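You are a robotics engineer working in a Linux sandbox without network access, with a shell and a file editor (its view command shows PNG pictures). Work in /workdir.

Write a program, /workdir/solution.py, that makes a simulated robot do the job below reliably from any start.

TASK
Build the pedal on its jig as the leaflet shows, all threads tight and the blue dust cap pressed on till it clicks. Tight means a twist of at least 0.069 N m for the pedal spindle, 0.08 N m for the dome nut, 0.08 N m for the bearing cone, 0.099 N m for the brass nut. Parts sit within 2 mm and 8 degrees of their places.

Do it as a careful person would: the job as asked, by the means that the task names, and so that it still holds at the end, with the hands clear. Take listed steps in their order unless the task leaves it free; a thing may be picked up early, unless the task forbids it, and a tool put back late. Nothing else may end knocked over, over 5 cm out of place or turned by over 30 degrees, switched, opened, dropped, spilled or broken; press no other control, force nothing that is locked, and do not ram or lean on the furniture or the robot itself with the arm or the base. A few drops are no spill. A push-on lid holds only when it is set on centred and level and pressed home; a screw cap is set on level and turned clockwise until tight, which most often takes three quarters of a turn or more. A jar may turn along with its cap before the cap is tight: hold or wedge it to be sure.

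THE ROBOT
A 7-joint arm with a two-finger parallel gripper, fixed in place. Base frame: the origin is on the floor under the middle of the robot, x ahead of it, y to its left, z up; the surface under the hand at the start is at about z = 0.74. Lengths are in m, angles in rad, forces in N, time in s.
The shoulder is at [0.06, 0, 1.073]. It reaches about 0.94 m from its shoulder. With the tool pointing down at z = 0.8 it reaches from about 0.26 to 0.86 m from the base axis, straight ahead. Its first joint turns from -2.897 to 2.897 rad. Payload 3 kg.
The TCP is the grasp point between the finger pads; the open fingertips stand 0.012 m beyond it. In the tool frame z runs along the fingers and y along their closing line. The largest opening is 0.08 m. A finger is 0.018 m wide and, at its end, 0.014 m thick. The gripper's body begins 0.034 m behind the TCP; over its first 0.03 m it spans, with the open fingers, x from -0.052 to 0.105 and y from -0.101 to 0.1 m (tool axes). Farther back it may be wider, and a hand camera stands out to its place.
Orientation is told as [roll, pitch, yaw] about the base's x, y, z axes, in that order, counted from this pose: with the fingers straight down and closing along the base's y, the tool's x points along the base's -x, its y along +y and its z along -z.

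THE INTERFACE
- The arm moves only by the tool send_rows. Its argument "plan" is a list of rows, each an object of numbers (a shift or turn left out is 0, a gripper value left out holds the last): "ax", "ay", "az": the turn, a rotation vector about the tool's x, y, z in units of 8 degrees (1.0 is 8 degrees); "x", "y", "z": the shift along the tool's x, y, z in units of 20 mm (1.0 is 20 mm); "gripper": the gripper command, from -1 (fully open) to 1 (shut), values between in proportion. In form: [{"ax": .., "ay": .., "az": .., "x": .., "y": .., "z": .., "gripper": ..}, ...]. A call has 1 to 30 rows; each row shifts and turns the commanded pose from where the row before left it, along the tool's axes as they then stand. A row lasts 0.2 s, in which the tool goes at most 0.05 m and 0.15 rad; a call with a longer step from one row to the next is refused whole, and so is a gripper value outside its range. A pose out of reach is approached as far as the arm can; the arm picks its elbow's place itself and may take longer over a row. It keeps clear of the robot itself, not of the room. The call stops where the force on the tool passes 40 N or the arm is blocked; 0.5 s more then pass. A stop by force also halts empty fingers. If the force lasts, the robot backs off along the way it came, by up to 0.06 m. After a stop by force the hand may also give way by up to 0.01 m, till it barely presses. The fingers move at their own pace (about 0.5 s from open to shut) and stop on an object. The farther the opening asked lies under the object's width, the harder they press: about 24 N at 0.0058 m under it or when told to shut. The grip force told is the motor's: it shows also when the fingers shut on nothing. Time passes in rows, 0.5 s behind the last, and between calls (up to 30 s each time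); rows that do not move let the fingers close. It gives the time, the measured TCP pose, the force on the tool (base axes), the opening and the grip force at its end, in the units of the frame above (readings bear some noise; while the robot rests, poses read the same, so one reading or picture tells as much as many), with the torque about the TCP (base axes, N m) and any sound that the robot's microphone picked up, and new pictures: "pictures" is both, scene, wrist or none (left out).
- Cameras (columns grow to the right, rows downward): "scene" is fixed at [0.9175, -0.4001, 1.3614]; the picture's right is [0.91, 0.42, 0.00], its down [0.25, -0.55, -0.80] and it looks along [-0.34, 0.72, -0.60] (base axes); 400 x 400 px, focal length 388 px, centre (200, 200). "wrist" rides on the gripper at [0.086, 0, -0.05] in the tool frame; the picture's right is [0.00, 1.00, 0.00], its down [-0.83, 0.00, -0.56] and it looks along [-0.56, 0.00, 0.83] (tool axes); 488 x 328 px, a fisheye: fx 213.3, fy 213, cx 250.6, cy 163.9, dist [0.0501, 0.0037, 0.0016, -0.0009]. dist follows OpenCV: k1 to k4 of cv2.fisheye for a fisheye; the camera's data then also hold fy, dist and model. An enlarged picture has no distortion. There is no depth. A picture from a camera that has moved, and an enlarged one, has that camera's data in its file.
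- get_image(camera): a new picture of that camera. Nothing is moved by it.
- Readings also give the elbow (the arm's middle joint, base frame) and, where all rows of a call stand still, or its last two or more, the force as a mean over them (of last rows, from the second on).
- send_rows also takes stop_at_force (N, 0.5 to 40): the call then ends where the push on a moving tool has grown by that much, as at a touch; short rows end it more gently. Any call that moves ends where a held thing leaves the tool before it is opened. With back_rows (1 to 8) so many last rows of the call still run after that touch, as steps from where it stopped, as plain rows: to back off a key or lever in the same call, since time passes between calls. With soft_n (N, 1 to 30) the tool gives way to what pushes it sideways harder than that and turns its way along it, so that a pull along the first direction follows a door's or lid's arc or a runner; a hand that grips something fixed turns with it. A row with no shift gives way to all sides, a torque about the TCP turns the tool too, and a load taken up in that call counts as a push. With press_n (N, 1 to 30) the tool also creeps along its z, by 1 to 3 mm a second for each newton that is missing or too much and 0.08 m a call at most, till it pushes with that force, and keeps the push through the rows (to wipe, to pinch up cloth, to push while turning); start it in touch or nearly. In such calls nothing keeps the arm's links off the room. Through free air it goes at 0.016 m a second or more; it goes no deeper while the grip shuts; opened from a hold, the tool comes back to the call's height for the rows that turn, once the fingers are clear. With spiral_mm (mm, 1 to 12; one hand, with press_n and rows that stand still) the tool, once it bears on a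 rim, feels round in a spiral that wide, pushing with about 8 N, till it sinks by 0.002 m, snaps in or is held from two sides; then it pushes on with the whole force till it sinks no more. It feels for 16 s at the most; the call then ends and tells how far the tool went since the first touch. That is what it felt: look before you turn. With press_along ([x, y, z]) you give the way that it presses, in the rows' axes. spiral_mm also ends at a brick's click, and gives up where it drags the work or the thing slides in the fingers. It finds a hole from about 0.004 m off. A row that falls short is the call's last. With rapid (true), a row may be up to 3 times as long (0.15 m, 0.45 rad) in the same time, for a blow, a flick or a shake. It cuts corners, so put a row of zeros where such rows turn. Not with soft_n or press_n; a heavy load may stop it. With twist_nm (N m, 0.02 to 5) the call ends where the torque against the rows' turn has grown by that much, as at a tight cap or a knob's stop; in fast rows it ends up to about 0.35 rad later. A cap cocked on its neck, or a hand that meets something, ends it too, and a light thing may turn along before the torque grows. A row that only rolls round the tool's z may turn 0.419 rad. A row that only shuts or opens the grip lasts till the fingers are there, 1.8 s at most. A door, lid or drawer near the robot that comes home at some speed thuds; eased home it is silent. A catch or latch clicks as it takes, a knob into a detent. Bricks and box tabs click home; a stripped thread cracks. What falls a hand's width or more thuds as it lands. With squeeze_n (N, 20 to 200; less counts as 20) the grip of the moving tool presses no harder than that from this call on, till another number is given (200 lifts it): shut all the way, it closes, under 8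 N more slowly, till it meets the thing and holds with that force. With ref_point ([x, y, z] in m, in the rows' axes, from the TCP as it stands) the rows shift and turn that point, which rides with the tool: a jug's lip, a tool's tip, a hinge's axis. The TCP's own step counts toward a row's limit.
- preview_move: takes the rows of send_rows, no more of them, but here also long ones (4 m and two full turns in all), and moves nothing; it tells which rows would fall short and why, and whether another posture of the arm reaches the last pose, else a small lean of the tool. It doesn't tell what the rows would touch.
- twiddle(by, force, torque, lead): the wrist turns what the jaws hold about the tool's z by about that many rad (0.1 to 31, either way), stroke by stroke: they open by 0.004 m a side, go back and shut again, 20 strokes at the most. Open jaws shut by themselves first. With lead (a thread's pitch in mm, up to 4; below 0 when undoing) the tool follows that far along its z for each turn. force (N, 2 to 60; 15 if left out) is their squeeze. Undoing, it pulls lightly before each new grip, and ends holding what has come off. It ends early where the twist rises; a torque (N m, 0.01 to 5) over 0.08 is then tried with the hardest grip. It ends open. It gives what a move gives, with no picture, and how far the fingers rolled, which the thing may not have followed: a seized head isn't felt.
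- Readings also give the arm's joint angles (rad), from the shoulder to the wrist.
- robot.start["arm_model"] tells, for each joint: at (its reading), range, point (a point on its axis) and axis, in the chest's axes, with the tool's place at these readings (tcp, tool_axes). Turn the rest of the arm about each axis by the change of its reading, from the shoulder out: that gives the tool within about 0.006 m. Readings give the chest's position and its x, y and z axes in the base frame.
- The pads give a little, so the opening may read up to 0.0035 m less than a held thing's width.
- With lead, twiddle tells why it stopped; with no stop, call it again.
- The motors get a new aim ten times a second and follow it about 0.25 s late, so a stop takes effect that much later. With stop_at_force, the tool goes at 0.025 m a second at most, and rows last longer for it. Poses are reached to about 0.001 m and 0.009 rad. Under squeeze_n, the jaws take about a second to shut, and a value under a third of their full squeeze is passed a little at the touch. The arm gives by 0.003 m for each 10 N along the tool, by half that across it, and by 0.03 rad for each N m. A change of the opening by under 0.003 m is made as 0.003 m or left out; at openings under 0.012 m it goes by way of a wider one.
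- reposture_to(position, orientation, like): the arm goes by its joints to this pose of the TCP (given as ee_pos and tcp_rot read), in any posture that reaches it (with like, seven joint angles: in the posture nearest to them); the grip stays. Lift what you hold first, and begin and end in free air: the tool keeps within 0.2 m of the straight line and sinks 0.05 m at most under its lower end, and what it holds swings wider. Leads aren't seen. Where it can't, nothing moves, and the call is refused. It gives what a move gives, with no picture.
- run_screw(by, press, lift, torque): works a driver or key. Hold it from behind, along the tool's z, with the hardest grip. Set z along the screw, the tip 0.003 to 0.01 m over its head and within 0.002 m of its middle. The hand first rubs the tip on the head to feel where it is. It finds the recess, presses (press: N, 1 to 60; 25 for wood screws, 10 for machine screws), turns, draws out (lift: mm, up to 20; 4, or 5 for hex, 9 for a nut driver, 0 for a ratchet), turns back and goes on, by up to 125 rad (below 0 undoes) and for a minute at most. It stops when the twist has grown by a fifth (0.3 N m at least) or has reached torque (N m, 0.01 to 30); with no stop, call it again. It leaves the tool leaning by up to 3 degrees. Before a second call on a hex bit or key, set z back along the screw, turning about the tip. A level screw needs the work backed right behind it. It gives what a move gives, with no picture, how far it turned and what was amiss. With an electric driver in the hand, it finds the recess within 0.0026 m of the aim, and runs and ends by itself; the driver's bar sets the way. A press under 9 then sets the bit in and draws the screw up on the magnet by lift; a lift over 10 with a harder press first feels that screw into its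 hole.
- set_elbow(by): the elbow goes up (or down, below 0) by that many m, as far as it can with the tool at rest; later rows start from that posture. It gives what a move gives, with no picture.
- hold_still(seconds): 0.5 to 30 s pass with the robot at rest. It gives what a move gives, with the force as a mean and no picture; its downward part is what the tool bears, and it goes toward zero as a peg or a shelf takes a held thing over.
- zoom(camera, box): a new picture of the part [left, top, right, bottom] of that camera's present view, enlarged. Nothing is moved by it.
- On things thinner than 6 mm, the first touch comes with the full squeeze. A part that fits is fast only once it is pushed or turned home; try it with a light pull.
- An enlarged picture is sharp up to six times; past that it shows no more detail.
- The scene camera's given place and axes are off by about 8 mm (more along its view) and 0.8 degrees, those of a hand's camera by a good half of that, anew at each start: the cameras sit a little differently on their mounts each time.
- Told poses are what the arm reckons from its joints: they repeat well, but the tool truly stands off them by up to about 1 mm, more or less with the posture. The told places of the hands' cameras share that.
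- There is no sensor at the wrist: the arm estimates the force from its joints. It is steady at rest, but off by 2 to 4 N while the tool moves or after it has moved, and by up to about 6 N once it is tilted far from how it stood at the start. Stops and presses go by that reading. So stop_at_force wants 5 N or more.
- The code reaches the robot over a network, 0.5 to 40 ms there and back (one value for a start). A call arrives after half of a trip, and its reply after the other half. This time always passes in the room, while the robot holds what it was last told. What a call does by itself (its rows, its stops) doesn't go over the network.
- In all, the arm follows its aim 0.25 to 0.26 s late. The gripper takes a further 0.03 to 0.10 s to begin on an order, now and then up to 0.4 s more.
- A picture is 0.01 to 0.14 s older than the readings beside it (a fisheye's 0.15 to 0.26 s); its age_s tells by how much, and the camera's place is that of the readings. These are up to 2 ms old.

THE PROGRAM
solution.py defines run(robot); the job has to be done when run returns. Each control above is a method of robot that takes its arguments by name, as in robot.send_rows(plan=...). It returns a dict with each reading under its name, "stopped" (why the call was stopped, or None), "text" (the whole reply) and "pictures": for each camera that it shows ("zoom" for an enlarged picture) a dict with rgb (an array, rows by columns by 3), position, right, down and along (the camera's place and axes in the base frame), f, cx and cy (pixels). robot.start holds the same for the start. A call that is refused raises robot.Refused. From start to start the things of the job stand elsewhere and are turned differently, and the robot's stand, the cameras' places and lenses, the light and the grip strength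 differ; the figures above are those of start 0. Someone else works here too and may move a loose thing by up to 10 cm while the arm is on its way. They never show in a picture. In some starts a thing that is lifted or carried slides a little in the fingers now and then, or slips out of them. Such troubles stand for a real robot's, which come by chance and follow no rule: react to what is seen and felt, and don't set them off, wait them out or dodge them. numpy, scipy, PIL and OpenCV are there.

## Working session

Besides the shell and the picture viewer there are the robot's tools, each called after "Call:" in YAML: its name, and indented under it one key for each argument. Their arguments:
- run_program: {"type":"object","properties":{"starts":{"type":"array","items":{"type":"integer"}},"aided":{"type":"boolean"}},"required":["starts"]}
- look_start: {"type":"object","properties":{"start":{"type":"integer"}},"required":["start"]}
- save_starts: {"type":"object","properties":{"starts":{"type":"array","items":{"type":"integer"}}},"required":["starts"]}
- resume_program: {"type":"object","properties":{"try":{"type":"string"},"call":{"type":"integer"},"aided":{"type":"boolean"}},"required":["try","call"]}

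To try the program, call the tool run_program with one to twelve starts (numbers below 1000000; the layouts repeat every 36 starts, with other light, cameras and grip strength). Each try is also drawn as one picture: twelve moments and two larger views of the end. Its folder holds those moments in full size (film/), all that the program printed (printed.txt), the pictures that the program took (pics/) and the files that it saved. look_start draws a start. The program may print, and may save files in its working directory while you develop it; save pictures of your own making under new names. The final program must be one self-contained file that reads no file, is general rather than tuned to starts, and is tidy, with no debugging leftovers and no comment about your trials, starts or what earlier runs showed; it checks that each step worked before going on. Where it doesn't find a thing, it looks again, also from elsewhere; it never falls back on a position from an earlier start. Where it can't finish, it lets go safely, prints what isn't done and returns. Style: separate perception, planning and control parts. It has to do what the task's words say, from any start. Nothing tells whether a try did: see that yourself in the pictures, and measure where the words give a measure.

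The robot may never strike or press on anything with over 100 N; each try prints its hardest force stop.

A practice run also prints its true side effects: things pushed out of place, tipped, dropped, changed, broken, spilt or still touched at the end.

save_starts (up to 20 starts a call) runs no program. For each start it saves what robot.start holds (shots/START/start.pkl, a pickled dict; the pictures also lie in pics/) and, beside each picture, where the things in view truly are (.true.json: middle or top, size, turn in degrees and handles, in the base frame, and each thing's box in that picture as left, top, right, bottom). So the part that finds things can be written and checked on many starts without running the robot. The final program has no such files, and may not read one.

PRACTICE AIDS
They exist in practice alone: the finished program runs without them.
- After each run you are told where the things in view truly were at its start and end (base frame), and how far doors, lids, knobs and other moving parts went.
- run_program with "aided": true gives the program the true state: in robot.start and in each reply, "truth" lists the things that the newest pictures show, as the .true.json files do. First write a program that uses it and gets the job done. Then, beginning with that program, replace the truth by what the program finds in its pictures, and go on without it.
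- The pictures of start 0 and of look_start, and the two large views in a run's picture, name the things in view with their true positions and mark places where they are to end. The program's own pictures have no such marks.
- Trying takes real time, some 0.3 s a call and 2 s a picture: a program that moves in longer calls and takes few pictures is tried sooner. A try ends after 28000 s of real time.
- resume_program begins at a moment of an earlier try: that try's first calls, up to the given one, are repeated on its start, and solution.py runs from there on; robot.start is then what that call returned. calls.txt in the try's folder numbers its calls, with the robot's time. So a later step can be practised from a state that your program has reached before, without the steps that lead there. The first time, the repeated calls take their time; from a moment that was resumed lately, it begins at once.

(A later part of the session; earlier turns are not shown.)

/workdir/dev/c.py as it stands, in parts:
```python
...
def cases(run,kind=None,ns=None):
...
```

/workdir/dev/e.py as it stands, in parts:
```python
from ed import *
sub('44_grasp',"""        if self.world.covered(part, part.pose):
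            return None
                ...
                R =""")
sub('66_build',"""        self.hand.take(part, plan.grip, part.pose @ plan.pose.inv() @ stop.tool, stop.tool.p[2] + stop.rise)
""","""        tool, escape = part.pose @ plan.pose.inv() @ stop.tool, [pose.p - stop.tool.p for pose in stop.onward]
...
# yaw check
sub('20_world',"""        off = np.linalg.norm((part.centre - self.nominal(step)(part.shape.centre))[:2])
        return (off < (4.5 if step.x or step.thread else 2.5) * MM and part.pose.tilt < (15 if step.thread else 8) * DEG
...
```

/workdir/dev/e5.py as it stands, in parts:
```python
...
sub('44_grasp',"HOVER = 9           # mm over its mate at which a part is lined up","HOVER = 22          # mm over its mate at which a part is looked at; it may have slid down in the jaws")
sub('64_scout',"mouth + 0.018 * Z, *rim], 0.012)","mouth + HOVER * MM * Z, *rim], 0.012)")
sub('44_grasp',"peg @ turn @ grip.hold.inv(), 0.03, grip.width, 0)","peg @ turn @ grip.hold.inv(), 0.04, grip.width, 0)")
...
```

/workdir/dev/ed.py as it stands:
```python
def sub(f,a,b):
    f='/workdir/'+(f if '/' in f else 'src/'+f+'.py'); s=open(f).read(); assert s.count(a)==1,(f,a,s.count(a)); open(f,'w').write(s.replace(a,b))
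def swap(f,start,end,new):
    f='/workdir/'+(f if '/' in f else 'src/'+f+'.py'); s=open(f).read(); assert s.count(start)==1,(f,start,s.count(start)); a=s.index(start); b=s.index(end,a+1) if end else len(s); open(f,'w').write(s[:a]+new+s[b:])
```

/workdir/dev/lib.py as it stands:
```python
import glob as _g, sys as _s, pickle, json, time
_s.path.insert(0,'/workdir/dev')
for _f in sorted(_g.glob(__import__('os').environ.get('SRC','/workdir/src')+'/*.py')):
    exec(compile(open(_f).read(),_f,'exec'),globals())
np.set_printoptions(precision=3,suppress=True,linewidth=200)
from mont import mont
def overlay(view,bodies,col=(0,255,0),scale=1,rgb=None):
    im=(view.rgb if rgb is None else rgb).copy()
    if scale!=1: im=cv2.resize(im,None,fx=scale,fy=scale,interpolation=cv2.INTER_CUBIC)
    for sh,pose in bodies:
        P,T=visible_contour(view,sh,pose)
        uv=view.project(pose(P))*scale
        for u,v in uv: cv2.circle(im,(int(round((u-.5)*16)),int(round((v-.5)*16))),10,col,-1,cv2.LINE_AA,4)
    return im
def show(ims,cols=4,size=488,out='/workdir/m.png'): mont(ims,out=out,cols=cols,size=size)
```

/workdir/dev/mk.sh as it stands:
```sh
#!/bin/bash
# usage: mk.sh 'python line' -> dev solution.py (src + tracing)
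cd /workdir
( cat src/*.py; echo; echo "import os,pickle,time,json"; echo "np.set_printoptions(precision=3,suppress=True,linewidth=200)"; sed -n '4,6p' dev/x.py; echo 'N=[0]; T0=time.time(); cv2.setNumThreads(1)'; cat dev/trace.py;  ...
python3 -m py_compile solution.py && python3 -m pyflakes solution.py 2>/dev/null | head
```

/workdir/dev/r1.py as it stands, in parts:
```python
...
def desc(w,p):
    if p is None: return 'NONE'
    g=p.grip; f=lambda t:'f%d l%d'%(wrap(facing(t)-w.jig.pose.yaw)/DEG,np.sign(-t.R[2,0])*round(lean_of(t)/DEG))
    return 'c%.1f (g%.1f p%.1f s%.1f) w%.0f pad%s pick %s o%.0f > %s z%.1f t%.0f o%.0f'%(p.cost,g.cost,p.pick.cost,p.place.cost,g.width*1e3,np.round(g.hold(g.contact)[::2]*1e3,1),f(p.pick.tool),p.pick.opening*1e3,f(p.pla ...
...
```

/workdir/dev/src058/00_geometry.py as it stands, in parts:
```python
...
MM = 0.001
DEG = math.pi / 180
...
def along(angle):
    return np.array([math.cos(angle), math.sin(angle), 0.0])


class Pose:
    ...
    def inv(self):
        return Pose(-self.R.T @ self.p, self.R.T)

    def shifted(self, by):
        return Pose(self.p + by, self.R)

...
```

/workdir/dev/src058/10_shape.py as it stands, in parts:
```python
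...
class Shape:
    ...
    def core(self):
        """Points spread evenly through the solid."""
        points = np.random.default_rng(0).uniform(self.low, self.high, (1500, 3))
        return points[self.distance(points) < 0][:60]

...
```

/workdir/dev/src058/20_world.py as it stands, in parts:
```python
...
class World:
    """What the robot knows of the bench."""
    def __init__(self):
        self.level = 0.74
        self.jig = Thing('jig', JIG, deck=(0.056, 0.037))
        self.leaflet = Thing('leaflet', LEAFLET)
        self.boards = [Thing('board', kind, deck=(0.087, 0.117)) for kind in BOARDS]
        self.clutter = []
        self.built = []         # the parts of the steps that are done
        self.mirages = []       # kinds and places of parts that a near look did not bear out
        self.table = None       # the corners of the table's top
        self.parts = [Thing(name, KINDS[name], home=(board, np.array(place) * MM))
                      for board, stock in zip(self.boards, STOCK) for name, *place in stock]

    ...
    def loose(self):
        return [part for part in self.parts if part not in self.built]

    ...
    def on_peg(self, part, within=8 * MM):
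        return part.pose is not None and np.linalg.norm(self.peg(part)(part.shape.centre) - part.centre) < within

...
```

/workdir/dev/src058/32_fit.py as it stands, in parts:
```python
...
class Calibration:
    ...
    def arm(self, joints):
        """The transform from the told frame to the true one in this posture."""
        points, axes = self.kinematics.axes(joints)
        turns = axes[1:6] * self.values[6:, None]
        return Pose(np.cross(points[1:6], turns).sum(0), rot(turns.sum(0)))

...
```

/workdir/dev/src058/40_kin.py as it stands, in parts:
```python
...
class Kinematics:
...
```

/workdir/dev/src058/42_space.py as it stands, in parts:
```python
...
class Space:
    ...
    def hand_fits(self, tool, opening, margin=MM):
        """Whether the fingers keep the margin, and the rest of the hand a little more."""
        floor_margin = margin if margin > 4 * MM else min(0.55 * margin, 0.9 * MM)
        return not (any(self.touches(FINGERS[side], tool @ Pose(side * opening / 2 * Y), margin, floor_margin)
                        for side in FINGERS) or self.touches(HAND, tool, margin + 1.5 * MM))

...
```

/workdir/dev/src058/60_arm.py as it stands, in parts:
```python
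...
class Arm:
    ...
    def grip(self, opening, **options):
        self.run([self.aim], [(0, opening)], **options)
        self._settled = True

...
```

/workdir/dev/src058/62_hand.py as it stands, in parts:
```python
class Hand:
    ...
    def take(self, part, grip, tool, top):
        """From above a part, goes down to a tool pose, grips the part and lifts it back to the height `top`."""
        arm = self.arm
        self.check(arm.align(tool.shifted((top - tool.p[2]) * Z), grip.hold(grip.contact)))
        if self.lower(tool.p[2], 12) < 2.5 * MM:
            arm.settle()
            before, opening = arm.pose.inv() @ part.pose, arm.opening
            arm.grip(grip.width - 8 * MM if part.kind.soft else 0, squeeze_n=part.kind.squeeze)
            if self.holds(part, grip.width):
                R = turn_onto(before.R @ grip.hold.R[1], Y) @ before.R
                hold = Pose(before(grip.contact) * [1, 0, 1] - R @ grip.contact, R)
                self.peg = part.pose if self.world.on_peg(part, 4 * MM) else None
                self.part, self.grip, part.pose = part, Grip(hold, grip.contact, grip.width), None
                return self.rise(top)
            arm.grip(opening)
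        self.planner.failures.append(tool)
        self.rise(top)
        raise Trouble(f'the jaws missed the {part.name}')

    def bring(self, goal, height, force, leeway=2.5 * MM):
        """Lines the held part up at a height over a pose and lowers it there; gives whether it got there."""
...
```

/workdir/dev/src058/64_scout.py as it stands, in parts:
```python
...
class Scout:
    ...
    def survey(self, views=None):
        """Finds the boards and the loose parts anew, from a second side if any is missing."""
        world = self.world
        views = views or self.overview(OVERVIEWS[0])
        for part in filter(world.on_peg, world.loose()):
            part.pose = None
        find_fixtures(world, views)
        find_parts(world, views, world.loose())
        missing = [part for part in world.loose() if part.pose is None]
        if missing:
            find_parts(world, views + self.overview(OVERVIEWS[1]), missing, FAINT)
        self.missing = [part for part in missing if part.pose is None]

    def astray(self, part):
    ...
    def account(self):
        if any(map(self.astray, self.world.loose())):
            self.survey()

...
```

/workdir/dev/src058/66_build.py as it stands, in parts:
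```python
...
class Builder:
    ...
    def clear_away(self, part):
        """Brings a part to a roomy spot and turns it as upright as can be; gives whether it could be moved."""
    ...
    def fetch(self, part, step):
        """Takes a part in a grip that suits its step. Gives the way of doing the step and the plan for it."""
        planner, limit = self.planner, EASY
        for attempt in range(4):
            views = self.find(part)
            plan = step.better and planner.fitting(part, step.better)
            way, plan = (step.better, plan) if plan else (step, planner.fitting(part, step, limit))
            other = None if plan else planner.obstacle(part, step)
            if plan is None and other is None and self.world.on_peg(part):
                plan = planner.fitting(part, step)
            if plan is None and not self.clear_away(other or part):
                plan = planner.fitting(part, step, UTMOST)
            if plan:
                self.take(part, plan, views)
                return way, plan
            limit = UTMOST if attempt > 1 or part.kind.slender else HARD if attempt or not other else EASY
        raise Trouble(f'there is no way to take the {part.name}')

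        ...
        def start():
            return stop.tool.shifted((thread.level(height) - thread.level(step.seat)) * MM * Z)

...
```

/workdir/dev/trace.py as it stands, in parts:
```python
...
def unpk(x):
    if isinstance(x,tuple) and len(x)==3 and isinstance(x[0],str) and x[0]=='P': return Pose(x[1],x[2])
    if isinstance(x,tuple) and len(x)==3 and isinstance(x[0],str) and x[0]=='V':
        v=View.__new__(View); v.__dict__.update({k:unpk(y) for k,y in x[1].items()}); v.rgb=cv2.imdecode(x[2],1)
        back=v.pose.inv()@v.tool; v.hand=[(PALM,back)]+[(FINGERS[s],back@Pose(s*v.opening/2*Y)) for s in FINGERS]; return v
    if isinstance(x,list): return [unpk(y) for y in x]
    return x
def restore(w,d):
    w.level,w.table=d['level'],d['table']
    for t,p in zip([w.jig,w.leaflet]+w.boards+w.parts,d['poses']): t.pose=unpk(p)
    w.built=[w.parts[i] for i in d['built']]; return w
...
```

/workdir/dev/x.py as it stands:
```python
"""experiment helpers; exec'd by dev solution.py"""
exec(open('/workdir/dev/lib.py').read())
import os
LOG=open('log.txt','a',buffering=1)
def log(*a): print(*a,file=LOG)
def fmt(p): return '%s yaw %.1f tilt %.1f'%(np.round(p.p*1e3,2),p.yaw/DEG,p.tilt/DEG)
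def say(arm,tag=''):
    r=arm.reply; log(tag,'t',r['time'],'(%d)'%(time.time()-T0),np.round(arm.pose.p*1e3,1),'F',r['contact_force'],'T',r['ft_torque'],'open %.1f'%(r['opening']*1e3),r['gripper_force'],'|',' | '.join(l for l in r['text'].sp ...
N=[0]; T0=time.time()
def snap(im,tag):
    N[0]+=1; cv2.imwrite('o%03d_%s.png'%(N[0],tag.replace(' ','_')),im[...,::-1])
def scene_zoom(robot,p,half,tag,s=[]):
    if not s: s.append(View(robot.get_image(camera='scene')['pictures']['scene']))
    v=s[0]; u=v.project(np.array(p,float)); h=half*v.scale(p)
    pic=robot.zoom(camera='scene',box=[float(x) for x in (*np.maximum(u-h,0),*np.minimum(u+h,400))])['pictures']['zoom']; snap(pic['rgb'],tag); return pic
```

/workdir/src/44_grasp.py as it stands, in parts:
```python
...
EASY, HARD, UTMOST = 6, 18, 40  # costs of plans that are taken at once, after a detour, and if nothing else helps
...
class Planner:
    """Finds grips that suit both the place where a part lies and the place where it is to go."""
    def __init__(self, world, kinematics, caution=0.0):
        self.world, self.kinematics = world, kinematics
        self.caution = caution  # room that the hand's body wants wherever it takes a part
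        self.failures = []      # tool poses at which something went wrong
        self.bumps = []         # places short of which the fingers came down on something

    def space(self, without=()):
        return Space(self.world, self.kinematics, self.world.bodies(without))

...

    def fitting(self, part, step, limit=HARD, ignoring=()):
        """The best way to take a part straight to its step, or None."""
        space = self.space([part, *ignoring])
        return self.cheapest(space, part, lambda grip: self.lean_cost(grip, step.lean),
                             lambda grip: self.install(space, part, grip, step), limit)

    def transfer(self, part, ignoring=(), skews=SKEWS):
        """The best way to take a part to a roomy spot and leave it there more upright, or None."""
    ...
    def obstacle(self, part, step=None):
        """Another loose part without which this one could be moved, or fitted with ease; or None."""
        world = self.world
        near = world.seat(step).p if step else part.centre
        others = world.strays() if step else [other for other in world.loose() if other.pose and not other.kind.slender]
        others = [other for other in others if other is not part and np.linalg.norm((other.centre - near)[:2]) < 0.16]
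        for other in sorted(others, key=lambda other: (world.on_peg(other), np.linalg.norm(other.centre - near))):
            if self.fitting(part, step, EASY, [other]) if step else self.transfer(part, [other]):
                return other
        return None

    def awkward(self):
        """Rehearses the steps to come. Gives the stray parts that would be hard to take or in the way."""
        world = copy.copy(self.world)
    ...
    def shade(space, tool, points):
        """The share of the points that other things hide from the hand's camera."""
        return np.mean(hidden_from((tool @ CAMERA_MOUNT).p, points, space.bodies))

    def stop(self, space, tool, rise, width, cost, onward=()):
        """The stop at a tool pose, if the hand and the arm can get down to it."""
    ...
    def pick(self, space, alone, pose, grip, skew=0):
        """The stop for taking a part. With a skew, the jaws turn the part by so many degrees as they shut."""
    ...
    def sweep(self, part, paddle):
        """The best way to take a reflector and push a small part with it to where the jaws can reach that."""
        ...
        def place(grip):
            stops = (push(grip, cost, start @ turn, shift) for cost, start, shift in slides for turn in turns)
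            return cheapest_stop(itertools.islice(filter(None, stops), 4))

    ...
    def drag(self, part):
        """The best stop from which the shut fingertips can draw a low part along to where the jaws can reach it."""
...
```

```bash
cd /workdir/dev && cat c.py | head -20; cat > z1.py <<'E'
from r1 import *
from multiprocessing import Pool
def allcases(run):
    f=open(f'/workdir/runs/{run}/cases.pkl','rb')
    while True:
        try: yield pickle.load(f)
        except EOFError: return
C=next(c for c in allcases('060_start726') if c['n']==7)
st=pickle.load(open('/workdir/shots/6/start.pkl','rb'))
def job(a):
    d,n=a
    w=restore(World(),C['world']); pl=Planner(w,Kinematics(st)); part=w.parts[C['part']]
    part.pose=unpk(C['out']); b=w.boards[1]
    loc=b.pose.inv()(part.centre); out=b.pose.R[:,0]*np.sign(loc[0])
    gap=np.abs(b.pose.inv()(part.pose(part.shape.hull))[:,0]).min()*1e3-87.5-d
    b.pose=b.pose.shifted(d*MM*out)
    pl.bumps=[part.centre+6*MM*Z]*n
    t=time.time(); p=pl.transfer(part); s='shift %d gap %.1f bumps %d: %s'%(d,gap,n,desc(w,p))
    if p:
        sp=pl.space([part]); s+=' margin %.1f'%max(m for m in np.arange(0,4,.2) if sp.hand_fits(p.pick.tool,p.pick.opening,m*MM))
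    else:
        paddle=next(q for q in w.loose() if q.name=='reflector')
        s+=' | sweep '+desc(w,pl.sweep(part,paddle)); g=pl.drag(part); s+=' | drag %s'%(g and 'c%.1f %s'%(g.cost,np.round((g.onward[-1].p-g.tool.p)*1e3)))
    return s+' %.0fs'%(time.time()-t)
if __name__=='__main__':
    with Pool(6) as P:
        for r in P.imap(job,[(d,n) for d in(-2,0,1,3) for n in(0,1,2,3)]): print(r,flush=True)
E
nproc; timeout 560 python3 z1.py
```

```text
import sys; sys.path.insert(0,'/workdir/dev')
from lib import *
_t=open('/workdir/dev/trace.py').read()
exec(_t[:_t.index('ST=')]); exec(_t[_t.index('def ov('):_t.index('def pk(')]); exec(_t[_t.index('def unpk'):_t.index('LAST=99')])
def cases(run,kind=None,ns=None):
    with open(f'/workdir/runs/{run}/cases.pkl','rb') as f:
        while True:
            try: c=pickle.load(f)
            except Exception: return
            if (kind is None or c['kind']==kind) and (ns is None or c['n'] in ns):
                w=restore(World(),c['world']); d={k:unpk(v) for k,v in c.items() if k!='world'}; d['w']=w
                if 'part' in d: d['part']=w.parts[d['part']]
                if 'step' in d: d['step']=STEPS[d['step']]
                yield d
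def runs(pre): return sorted(x.split('/')[-1] for x in _g.glob(f'/workdir/runs/{pre}*'))
import glob as _g
2
shift -2 gap 8.8 bumps 0: c30.7 (g11.0 p2.6 s17.1) w12 pad[-5.   9.3] pick f-146 l-10 o20 > f164 l-10 z5.8 t90 o22 margin 0.8 24s
shift -2 gap 8.8 bumps 1: c42.7 (g11.0 p14.6 s17.1) w12 pad[-5.   9.3] pick f-146 l-10 o20 > f164 l-10 z5.8 t90 o22 margin 0.8 23s
shift -2 gap 8.8 bumps 2: c54.7 (g11.0 p26.6 s17.1) w12 pad[-5.   9.3] pick f-146 l-10 o20 > f164 l-10 z5.8 t90 o22 margin 0.8 23s
shift -2 gap 8.8 bumps 3: c43.4 (g9.9 p16.4 s17.1) w12 pad[-4.5  8.5] pick f-158 l-10 o28 > f164 l-10 z5.8 t90 o22 margin 2.8 36s
shift 0 gap 6.8 bumps 0: c32.5 (g9.9 p5.5 s17.1) w12 pad[-4.5  8.5] pick f-158 l-10 o30 > f164 l-10 z5.8 t90 o22 margin 1.0 25s
shift 0 gap 6.8 bumps 1: c33.1 (g11.0 p5.1 s17.0) w12 pad[-5.   9.3] pick f-158 l-5 o28 > f164 l-5 z5.8 t90 o22 margin 1.8 25s
shift 0 gap 6.8 bumps 2: c45.1 (g11.0 p17.1 s17.0) w12 pad[-5.   9.3] pick f-158 l-5 o28 > f164 l-5 z5.8 t90 o22 margin 1.8 14s
shift 0 gap 6.8 bumps 3: c57.1 (g11.0 p29.1 s17.0) w12 pad[-5.   9.3] pick f-158 l-5 o28 > f164 l-5 z5.8 t90 o22 margin 1.8 13s
shift 1 gap 5.8 bumps 0: c36.3 (g11.0 p7.8 s17.4) w12 pad[-5.   9.3] pick f-170 l-20 o37 > f164 l-20 z5.8 t90 o22 margin 3.2 16s
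shift 1 gap 5.8 bumps 1: c36.3 (g11.0 p7.8 s17.4) w12 pad[-5.   9.3] pick f-170 l-20 o37 > f164 l-20 z5.8 t90 o22 margin 3.2 17s
shift 1 gap 5.8 bumps 2: c36.3 (g11.0 p7.8 s17.4) w12 pad[-5.   9.3] pick f-170 l-20 o37 > f164 l-20 z5.8 t90 o22 margin 3.2 16s
shift 1 gap 5.8 bumps 3: c48.3 (g11.0 p19.8 s17.4) w12 pad[-5.   9.3] pick f-170 l-20 o37 > f164 l-20 z5.8 t90 o22 margin 3.2 14s
shift 3 gap 3.8 bumps 0: NONE | sweep NONE | drag None 41s
shift 3 gap 3.8 bumps 1: NONE | sweep NONE | drag None 40s
shift 3 gap 3.8 bumps 2: NONE | sweep NONE | drag None 39s
shift 3 gap 3.8 bumps 3: NONE | sweep NONE | drag None 37s
```

```bash
cd /workdir && cp dev/src058/*.py src/ && python3 - <<'E'
exec(open('/workdir/dev/ed.py').read())
sub('44_grasp',"""        self.failures = []      # tool poses at which something went wrong
""","""        self.failures = []      # tool poses at which something went wrong
        self.bumps = []         # places of stray parts beside which the fingers came down on something
""")
sub('44_grasp',"""    def fitting(self, part, step, limit=HARD, ignoring=()):
""","""    def too_narrow(self, space, stop, place):
        \"\"\"Whether a stop lacks the extra room to all sides that the fingers want after each bump at that place.\"\"\"
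        extra = 1.2 * MM * sum(np.linalg.norm(bump - place) < 0.02 for bump in self.bumps)
        asides = [stop.tool.shifted(extra * along(angle * DEG)) for angle in range(0, 360, 45) if extra]
        return not all(space.hand_fits(tool, stop.opening, 0.8 * MM) for tool in asides)

    def fitting(self, part, step, limit=HARD, ignoring=()):
""")
sub('44_grasp',"""            return None
        stop.cost += 3 * self.shade(space, tool.shifted(rise * Z), pose(shape.core[:12]))
        return stop
""","""            return None
        stop.cost += 3 * self.shade(space, tool.shifted(rise * Z), pose(shape.core[:12]))
        return None if self.too_narrow(space, stop, pose(shape.centre)) else stop
""")
sub('20_world',"""        self.table = None       # the corners of the table's top
""","""        self.table = None       # the corners of the table's top
        self.disturbed = False  # whether the hand may have pushed something since the last survey
""")
sub('62_hand',"""            arm.grip(opening)
        self.planner.failures.append(tool)
""","""            arm.grip(opening)
        elif not self.world.on_peg(part):
            self.planner.bumps.append(part.centre)
            self.world.disturbed = True
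        self.planner.failures.append(tool)
""")
sub('64_scout',"""        self.missing = [part for part in missing if part.pose is None]
""","""        self.missing, world.disturbed = [part for part in missing if part.pose is None], False
""")
sub('64_scout',"""        if any(map(self.astray, self.world.loose())):
""","""        if self.world.disturbed or any(map(self.astray, self.world.loose())):
""")
sub('66_build',"""            if plan is None and not self.clear_away(other or part):
                plan =""","""            if plan is None and not self.clear_away(other or part):
                del planner.bumps[-1:]      # a narrow fit is better than none
                plan =""")
E
diff -r dev/src058 src; grep -h -B1 "jaws missed" runs/0[3-5]*/log.txt | grep -c "lower short"; grep -l "jaws missed" runs/0[3-5]*/log.txt | tr '\n' ' '; cd dev; sed -i 's/Pool(6)/Pool(2)/; s/for d in(-2,0,1,3) for n in(0,1,2,3)/for d in(-2,0,1,2) for n in(1,2,3)/' z1.py; timeout 500 python3 z1.py
```

```text
diff -r dev/src058/20_world.py src/20_world.py
31a32
>         self.disturbed = False  # whether the hand may have pushed something since the last survey
diff -r dev/src058/44_grasp.py src/44_grasp.py
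97a98
>         self.bumps = []         # places of stray parts beside which the fingers came down on something
105a107,112
>     def too_narrow(self, space, stop, place):
>         """Whether a stop lacks the extra room to all sides that the fingers want after each bump at that place."""
>         extra = 1.2 * MM * sum(np.linalg.norm(bump - place) < 0.02 for bump in self.bumps)
>         asides = [stop.tool.shifted(extra * along(angle * DEG)) for angle in range(0, 360, 45) if extra]
>         return not all(space.hand_fits(tool, stop.opening, 0.8 * MM) for tool in asides)
> 
267c274
<         return stop
---
>         return None if self.too_narrow(space, stop, pose(shape.centre)) else stop
diff -r dev/src058/62_hand.py src/62_hand.py
86a87,89
>         elif not self.world.on_peg(part):
>             self.planner.bumps.append(part.centre)
>             self.world.disturbed = True
diff -r dev/src058/64_scout.py src/64_scout.py
111c111
<         self.missing = [part for part in missing if part.pose is None]
---
>         self.missing, world.disturbed = [part for part in missing if part.pose is None], False
118c118
<         if any(map(self.astray, self.world.loose())):
---
>         if self.world.disturbed or any(map(self.astray, self.world.loose())):
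diff -r dev/src058/66_build.py src/66_build.py
173a174
>                 del planner.bumps[-1:]      # a narrow fit is better than none
1
runs/032_start44/log.txt runs/032_start45/log.txt runs/044_start264/log.txt shift -2 gap 8.8 bumps 1: c31.4 (g9.9 p4.4 s17.1) w12 pad[-4.5  8.5] pick f-158 l-10 o28 > f164 l-10 z5.8 t90 o22 margin 2.8 9s
shift -2 gap 8.8 bumps 2: c32.0 (g9.9 p5.0 s17.0) w12 pad[-4.5  8.5] pick f-158 l-5 o28 > f164 l-5 z5.8 t90 o22 margin 3.0 9s
shift -2 gap 8.8 bumps 3: c33.6 (g9.9 p6.6 s17.1) w12 pad[-4.5  8.5] pick f-170 l-10 o41 > f164 l-10 z5.8 t90 o22 margin 3.8 5s
shift 0 gap 6.8 bumps 1: c33.6 (g9.9 p6.6 s17.1) w12 pad[-4.5  8.5] pick f-170 l-10 o41 > f164 l-10 z5.8 t90 o22 margin 3.8 5s
shift 0 gap 6.8 bumps 2: c33.6 (g9.9 p6.6 s17.1) w12 pad[-4.5  8.5] pick f-170 l-10 o41 > f164 l-10 z5.8 t90 o22 margin 3.8 3s
shift 0 gap 6.8 bumps 3: c33.6 (g9.9 p6.6 s17.1) w12 pad[-4.5  8.5] pick f-170 l-10 o41 > f164 l-10 z5.8 t90 o22 margin 3.8 3s
shift 1 gap 5.8 bumps 1: c36.3 (g11.0 p7.8 s17.4) w12 pad[-5.   9.3] pick f-170 l-20 o37 > f164 l-20 z5.8 t90 o22 margin 3.2 6s
shift 1 gap 5.8 bumps 2: c36.3 (g11.0 p7.8 s17.4) w12 pad[-5.   9.3] pick f-170 l-20 o37 > f164 l-20 z5.8 t90 o22 margin 3.2 4s
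shift 1 gap 5.8 bumps 3: c36.9 (g13.0 p6.7 s17.3) w12 pad[-5.5 10.3] pick f-170 l-15 o41 > f164 l-15 z5.8 t90 o22 margin 3.8 3s
shift 2 gap 4.8 bumps 1: NONE | sweep c5.9 (g0.0 p1.5 s4.4) w4 pad[0. 4.] pick f95 l-15 o14 > f174 l-15 z1.5 t0 o14 | drag c6.0 [15. 13.  0.] 27s
shift 2 gap 4.8 bumps 2: NONE | sweep c5.9 (g0.0 p1.5 s4.4) w4 pad[0. 4.] pick f95 l-15 o14 > f174 l-15 z1.5 t0 o14 | drag c6.0 [15. 13.  0.] 27s
shift 2 gap 4.8 bumps 3: NONE | sweep c5.9 (g0.0 p1.5 s4.4) w4 pad[0. 4.] pick f95 l-15 o14 > f174 l-15 z1.5 t0 o14 | drag c6.0 [15. 13.  0.] 28s
```

```bash
cd /workdir && bash dev/mk.sh 'LAST=0
@wrapf(Scout,"first_survey")
def _(old,s):
    old(s); w=s.world; b=w.boards[1]
    nut=min((p for p in w.parts if p.name=="dome nut"),key=lambda p:np.linalg.norm(p.centre-b.pose.p))
    b.pose=b.pose.shifted(-2.5*MM*b.pose.R[:,0]*np.sign(b.pose.inv()(nut.centre)[0])); tlog("BOARD ERROR ADDED")
'
```

```text
(no output)
```

Call:
resume_program:
  try: "058_start726"
  call: 101
  aided: false

```text
start 726: the program ran to its end; ended at 538 s after 230 calls; force stops 0; side effects: none; picture: runs/062_start726/film.png
truly, at the start (base frame, m): red seal ring middle [0.335, 0.396, 0.766], turned -55.0 degrees; ball cage middle [0.369, 0.347, 0.764], turned -55.0 degrees; ball cage middle [0.404, 0.298, 0.764], turned -55.0 degrees; rod plate middle [0.604, 0.213, 0.784], turned -180.0 degrees; pedal barrel middle [0.537, 0.414, 0.785], turned -55.0 degrees; rubber block middle [0.695, 0.355, 0.775], turned 122.0 degrees; amber reflector middle [0.731, 0.194, 0.779], turned -43.0 degrees; rubber block middle [0.626, 0.12, 0.785], turned -166.0 degrees; amber reflector middle [0.773, 0.155, 0.779], turned -43.0 degrees; cup plate middle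 [0.412, 0.376, 0.767], turned -55.0 degrees; pedal spindle middle [0.488, 0.484, 0.816], turned -55.0 degrees; bearing cone middle [0.69, 0.15, 0.766], turned -43.0 degrees; blue dust cap middle [0.879, 0.277, 0.754], turned -108.0 degrees; folded yellow t-shirt middle [0.265, 0.612, 0.771], turned -44.0 degrees; steel parts board middle [0.446, 0.4, 0.754], turned -55.0 degrees; folded yellow t-shirt middle [0.269, 0.622, 0.75], turned -46.0 degrees
truly, at the end (base frame, m): ball cage middle [0.369, 0.347, 0.764], turned -55.0 degrees; ball cage middle [0.404, 0.298, 0.764], turned -55.0 degrees; rod plate middle [0.604, 0.213, 0.784], turned -180.0 degrees; rubber block middle [0.477, 0.223, 0.775], turned 58.0 degrees; amber reflector middle [0.731, 0.194, 0.779], turned -43.0 degrees; rubber block middle [0.626, 0.12, 0.785], turned -166.0 degrees; amber reflector middle [0.774, 0.155, 0.779], turned -43.0 degrees; cup plate middle [0.412, 0.376, 0.767], turned -55.0 degrees; pedal spindle middle [0.488, 0.484, 0.816], turned -55.0 degrees; dome nut middle [0.647, 0.393, 0.746], turned 35.0 degrees; dome nut middle [0.72, -0.05, 0.746], turned 56.0 degrees; bearing cone middle [0.69, 0.15, 0.766], turned -43.0 degrees; brass nut middle [0.776, 0.072, 0.763], turned -43.0 degrees; blue dust cap middle [0.528, 0.131, 0.754], turned -148.0 degrees; rubber parts board middle [0.76, 0.14, 0.753], turned -43.0 degrees; steel parts board middle [0.446, 0.4, 0.754], turned -55.0 degrees
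```

```bash
cd /workdir && cat src/*.py > solution.py; grep -v "align\|hold #" runs/062_start726/log.txt | cut -c1-170
```

```text
 198  55 cal 6 s0.80 [647.09 279.27 739.65] yaw -45.0 tilt 0.0 [-2.2  0.8 -1.   1.7  2.6  3.7  0.3 -0.5 -0.  -0.4 -0.3]
 198  55 survey #1 18.0s rod plate (18.0 -72.3 1.8 y-134.9 t6.1); cap (165.5 163.2 28.4 y-134.9 t178.8); block (-79.7 -162.5 -0.3 y101.8 t0.0); block (99.1 -123.6 9.3 y-1
 198  55 BOARD ERROR ADDED
 198  55 awkward ['dome nut', 'dome nut', 'cap']
 225  58  look #2 dome nut s0.79 flat (265.2 126.7 0.0 y80.4 t0.2) moved 1.1 0.4s
 225  58  plan transfer dome nut c11.9 w11 pad[-6 10] pick f-117 l-35 o31 > f-11 l-35 z0 o21 0.6s
 238  63  conf #3 s0.75 alone 0.73/211 flat (264.9 126.8 0.3 y-39.3 t0.1) d [-0.1  0.3  0.2]
 246  71  took o10.3/11.0 F31 off [0.1 0.  0.3]
 249  73 REFUSED reposture_to it found no way there; nothing moved
 282  89  release (-80.5 79.9 0.3 y80.2 t0.2)
 289  94  look #7 dome nut s0.83 flat (-80.6 80.0 0.1 y80.3 t0.1) moved 0.2 0.4s
 295  97  look #8 dome nut s0.77 flat (278.8 22.6 5.5 y-104.2 t90.0) moved 0.9 0.7s
 295  97  plan transfer dome nut c31.4 w12 pad[-5  9] pick f-146 l-5 o20 > f100 l-5 z6 o22 5.8s
 313 102  conf #9 s0.84 alone 0.78/209 flat (279.2 22.9 5.5 y-67.2 t89.7) d [ 0.5 -0.1 -0. ]
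 317 105   * send_rows z22.2 F [0.0, -0.2, 1.9] o19.9 stopped in row 7: TOUCH
 317 105  lower short 7.1 [0.0, -0.2, 1.9] [ 0.12  1.37  0.03  0.66 -0.05  1.03 -2.78]
 318 106 TROUBLE the jaws missed the dome nut o19.9 F0.0
 332 130 survey #10 2.4s rod plate (18.0 -72.1 1.7 y-134.8 t6.1); cap (165.8 163.6 28.0 y-135.0 t177.6); block (-79.3 -162.5 -0.5 y102.5 t0.2); block (99.7 -123.5 8.8 y-1
 332 130 awkward ['dome nut', 'cap']
 349 133  look #11 dome nut s0.77 flat (278.7 22.7 5.5 y-113.2 t90.0) moved 1.2 0.7s
 349 133  plan transfer dome nut c34.2 w12 pad[-5  8] pick f-171 l-15 o41 > f100 l-15 z6 o22 2.3s
 362 138  conf #12 s0.83 alone 0.87/196 flat (279.1 22.8 5.6 y55.7 t89.9) d [ 0.4 -0.2  0. ]
 369 144  took o13.4/12.0 F31 off [-0.3  0.   0.1]
 379 150  release (274.1 -180.5 6.1 y60.6 t89.8)
 386 155  look #14 dome nut s0.85 flat (275.5 -182.7 5.6 y23.1 t90.0) moved 0.5 0.5s
 386 155  plan transfer dome nut c12.8 w13 pad[ 0 10] pick f-146 l20 o23 > f-19 l-45 z4 o23 1.0s
 395 161  conf #15 s0.84 alone 0.70/204 flat (275.4 -182.7 5.6 y68.7 t90.1) d [-0.  -0.   0.1]
 402 167  took o11.8/12.7 F30 off [0.3 0.  0.4]
 418 174  release (282.0 -180.5 4.0 y-19.0 t25.0)
 426 179  look #17 dome nut s0.78 flat (284.4 -181.2 0.1 y100.9 t0.1) moved 1.9 0.4s
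 431 182  look #18 cap s0.88 flat (166.4 162.5 28.2 y-135.0 t179.8) moved 1.1 0.6s
 431 182  plan transfer cap c25.4 w31 pad[0 8] pick f-75 l-45 o41 > f44 l30 z22 o41 43.7s
 469 187  conf #19 s0.89 alone 0.82/177 flat (166.0 162.4 28.5 y15.0 t179.8) d [-0.3  0.2  0.3]
 477 193  took o29.8/31.0 F18 off [0.4 0.  0.2]
 492 200  lower short 1.3 [-0.1, -1.1, 3.8] [ 0.02  0.7  -0.06  2.21 -0.18 -0.28  0.18]
 492 200  release (210.2 -189.6 22.5 y134.6 t105.0)
 499 205  look #21 cap s0.87 flat (202.3 -194.8 15.6 y134.9 t90.2) moved 4.8 0.4s
 499 205  plan transfer cap c7.2 w31 pad[0 8] pick f44 l-40 o41 > f91 l30 z6 o41 3.5s
 508 208  conf #22 s0.77 alone 0.68/218 flat (202.4 -194.9 15.5 y134.7 t90.1) d [-0.  -0.2 -0. ]
 518 216  took o29.8/31.0 F18 off [-0.5  0.   0.2]
 532 225  release (20.3 -184.1 5.7 y-178.9 t19.8)
 538 230  look #24 cap s0.90 flat (20.2 -189.1 0.0 y44.8 t0.1) moved 4.1 0.5s
 538 230 awkward []
 538 230 END real 383 cpu 120 rss 306
```

```bash
cd /workdir && cat src/*.py > solution.py && python3 -m py_compile solution.py && awk 'length>120' solution.py | wc -l && grep -n "open(\|pickle\|truth\|tlog" solution.py | head
```

```text
0
```

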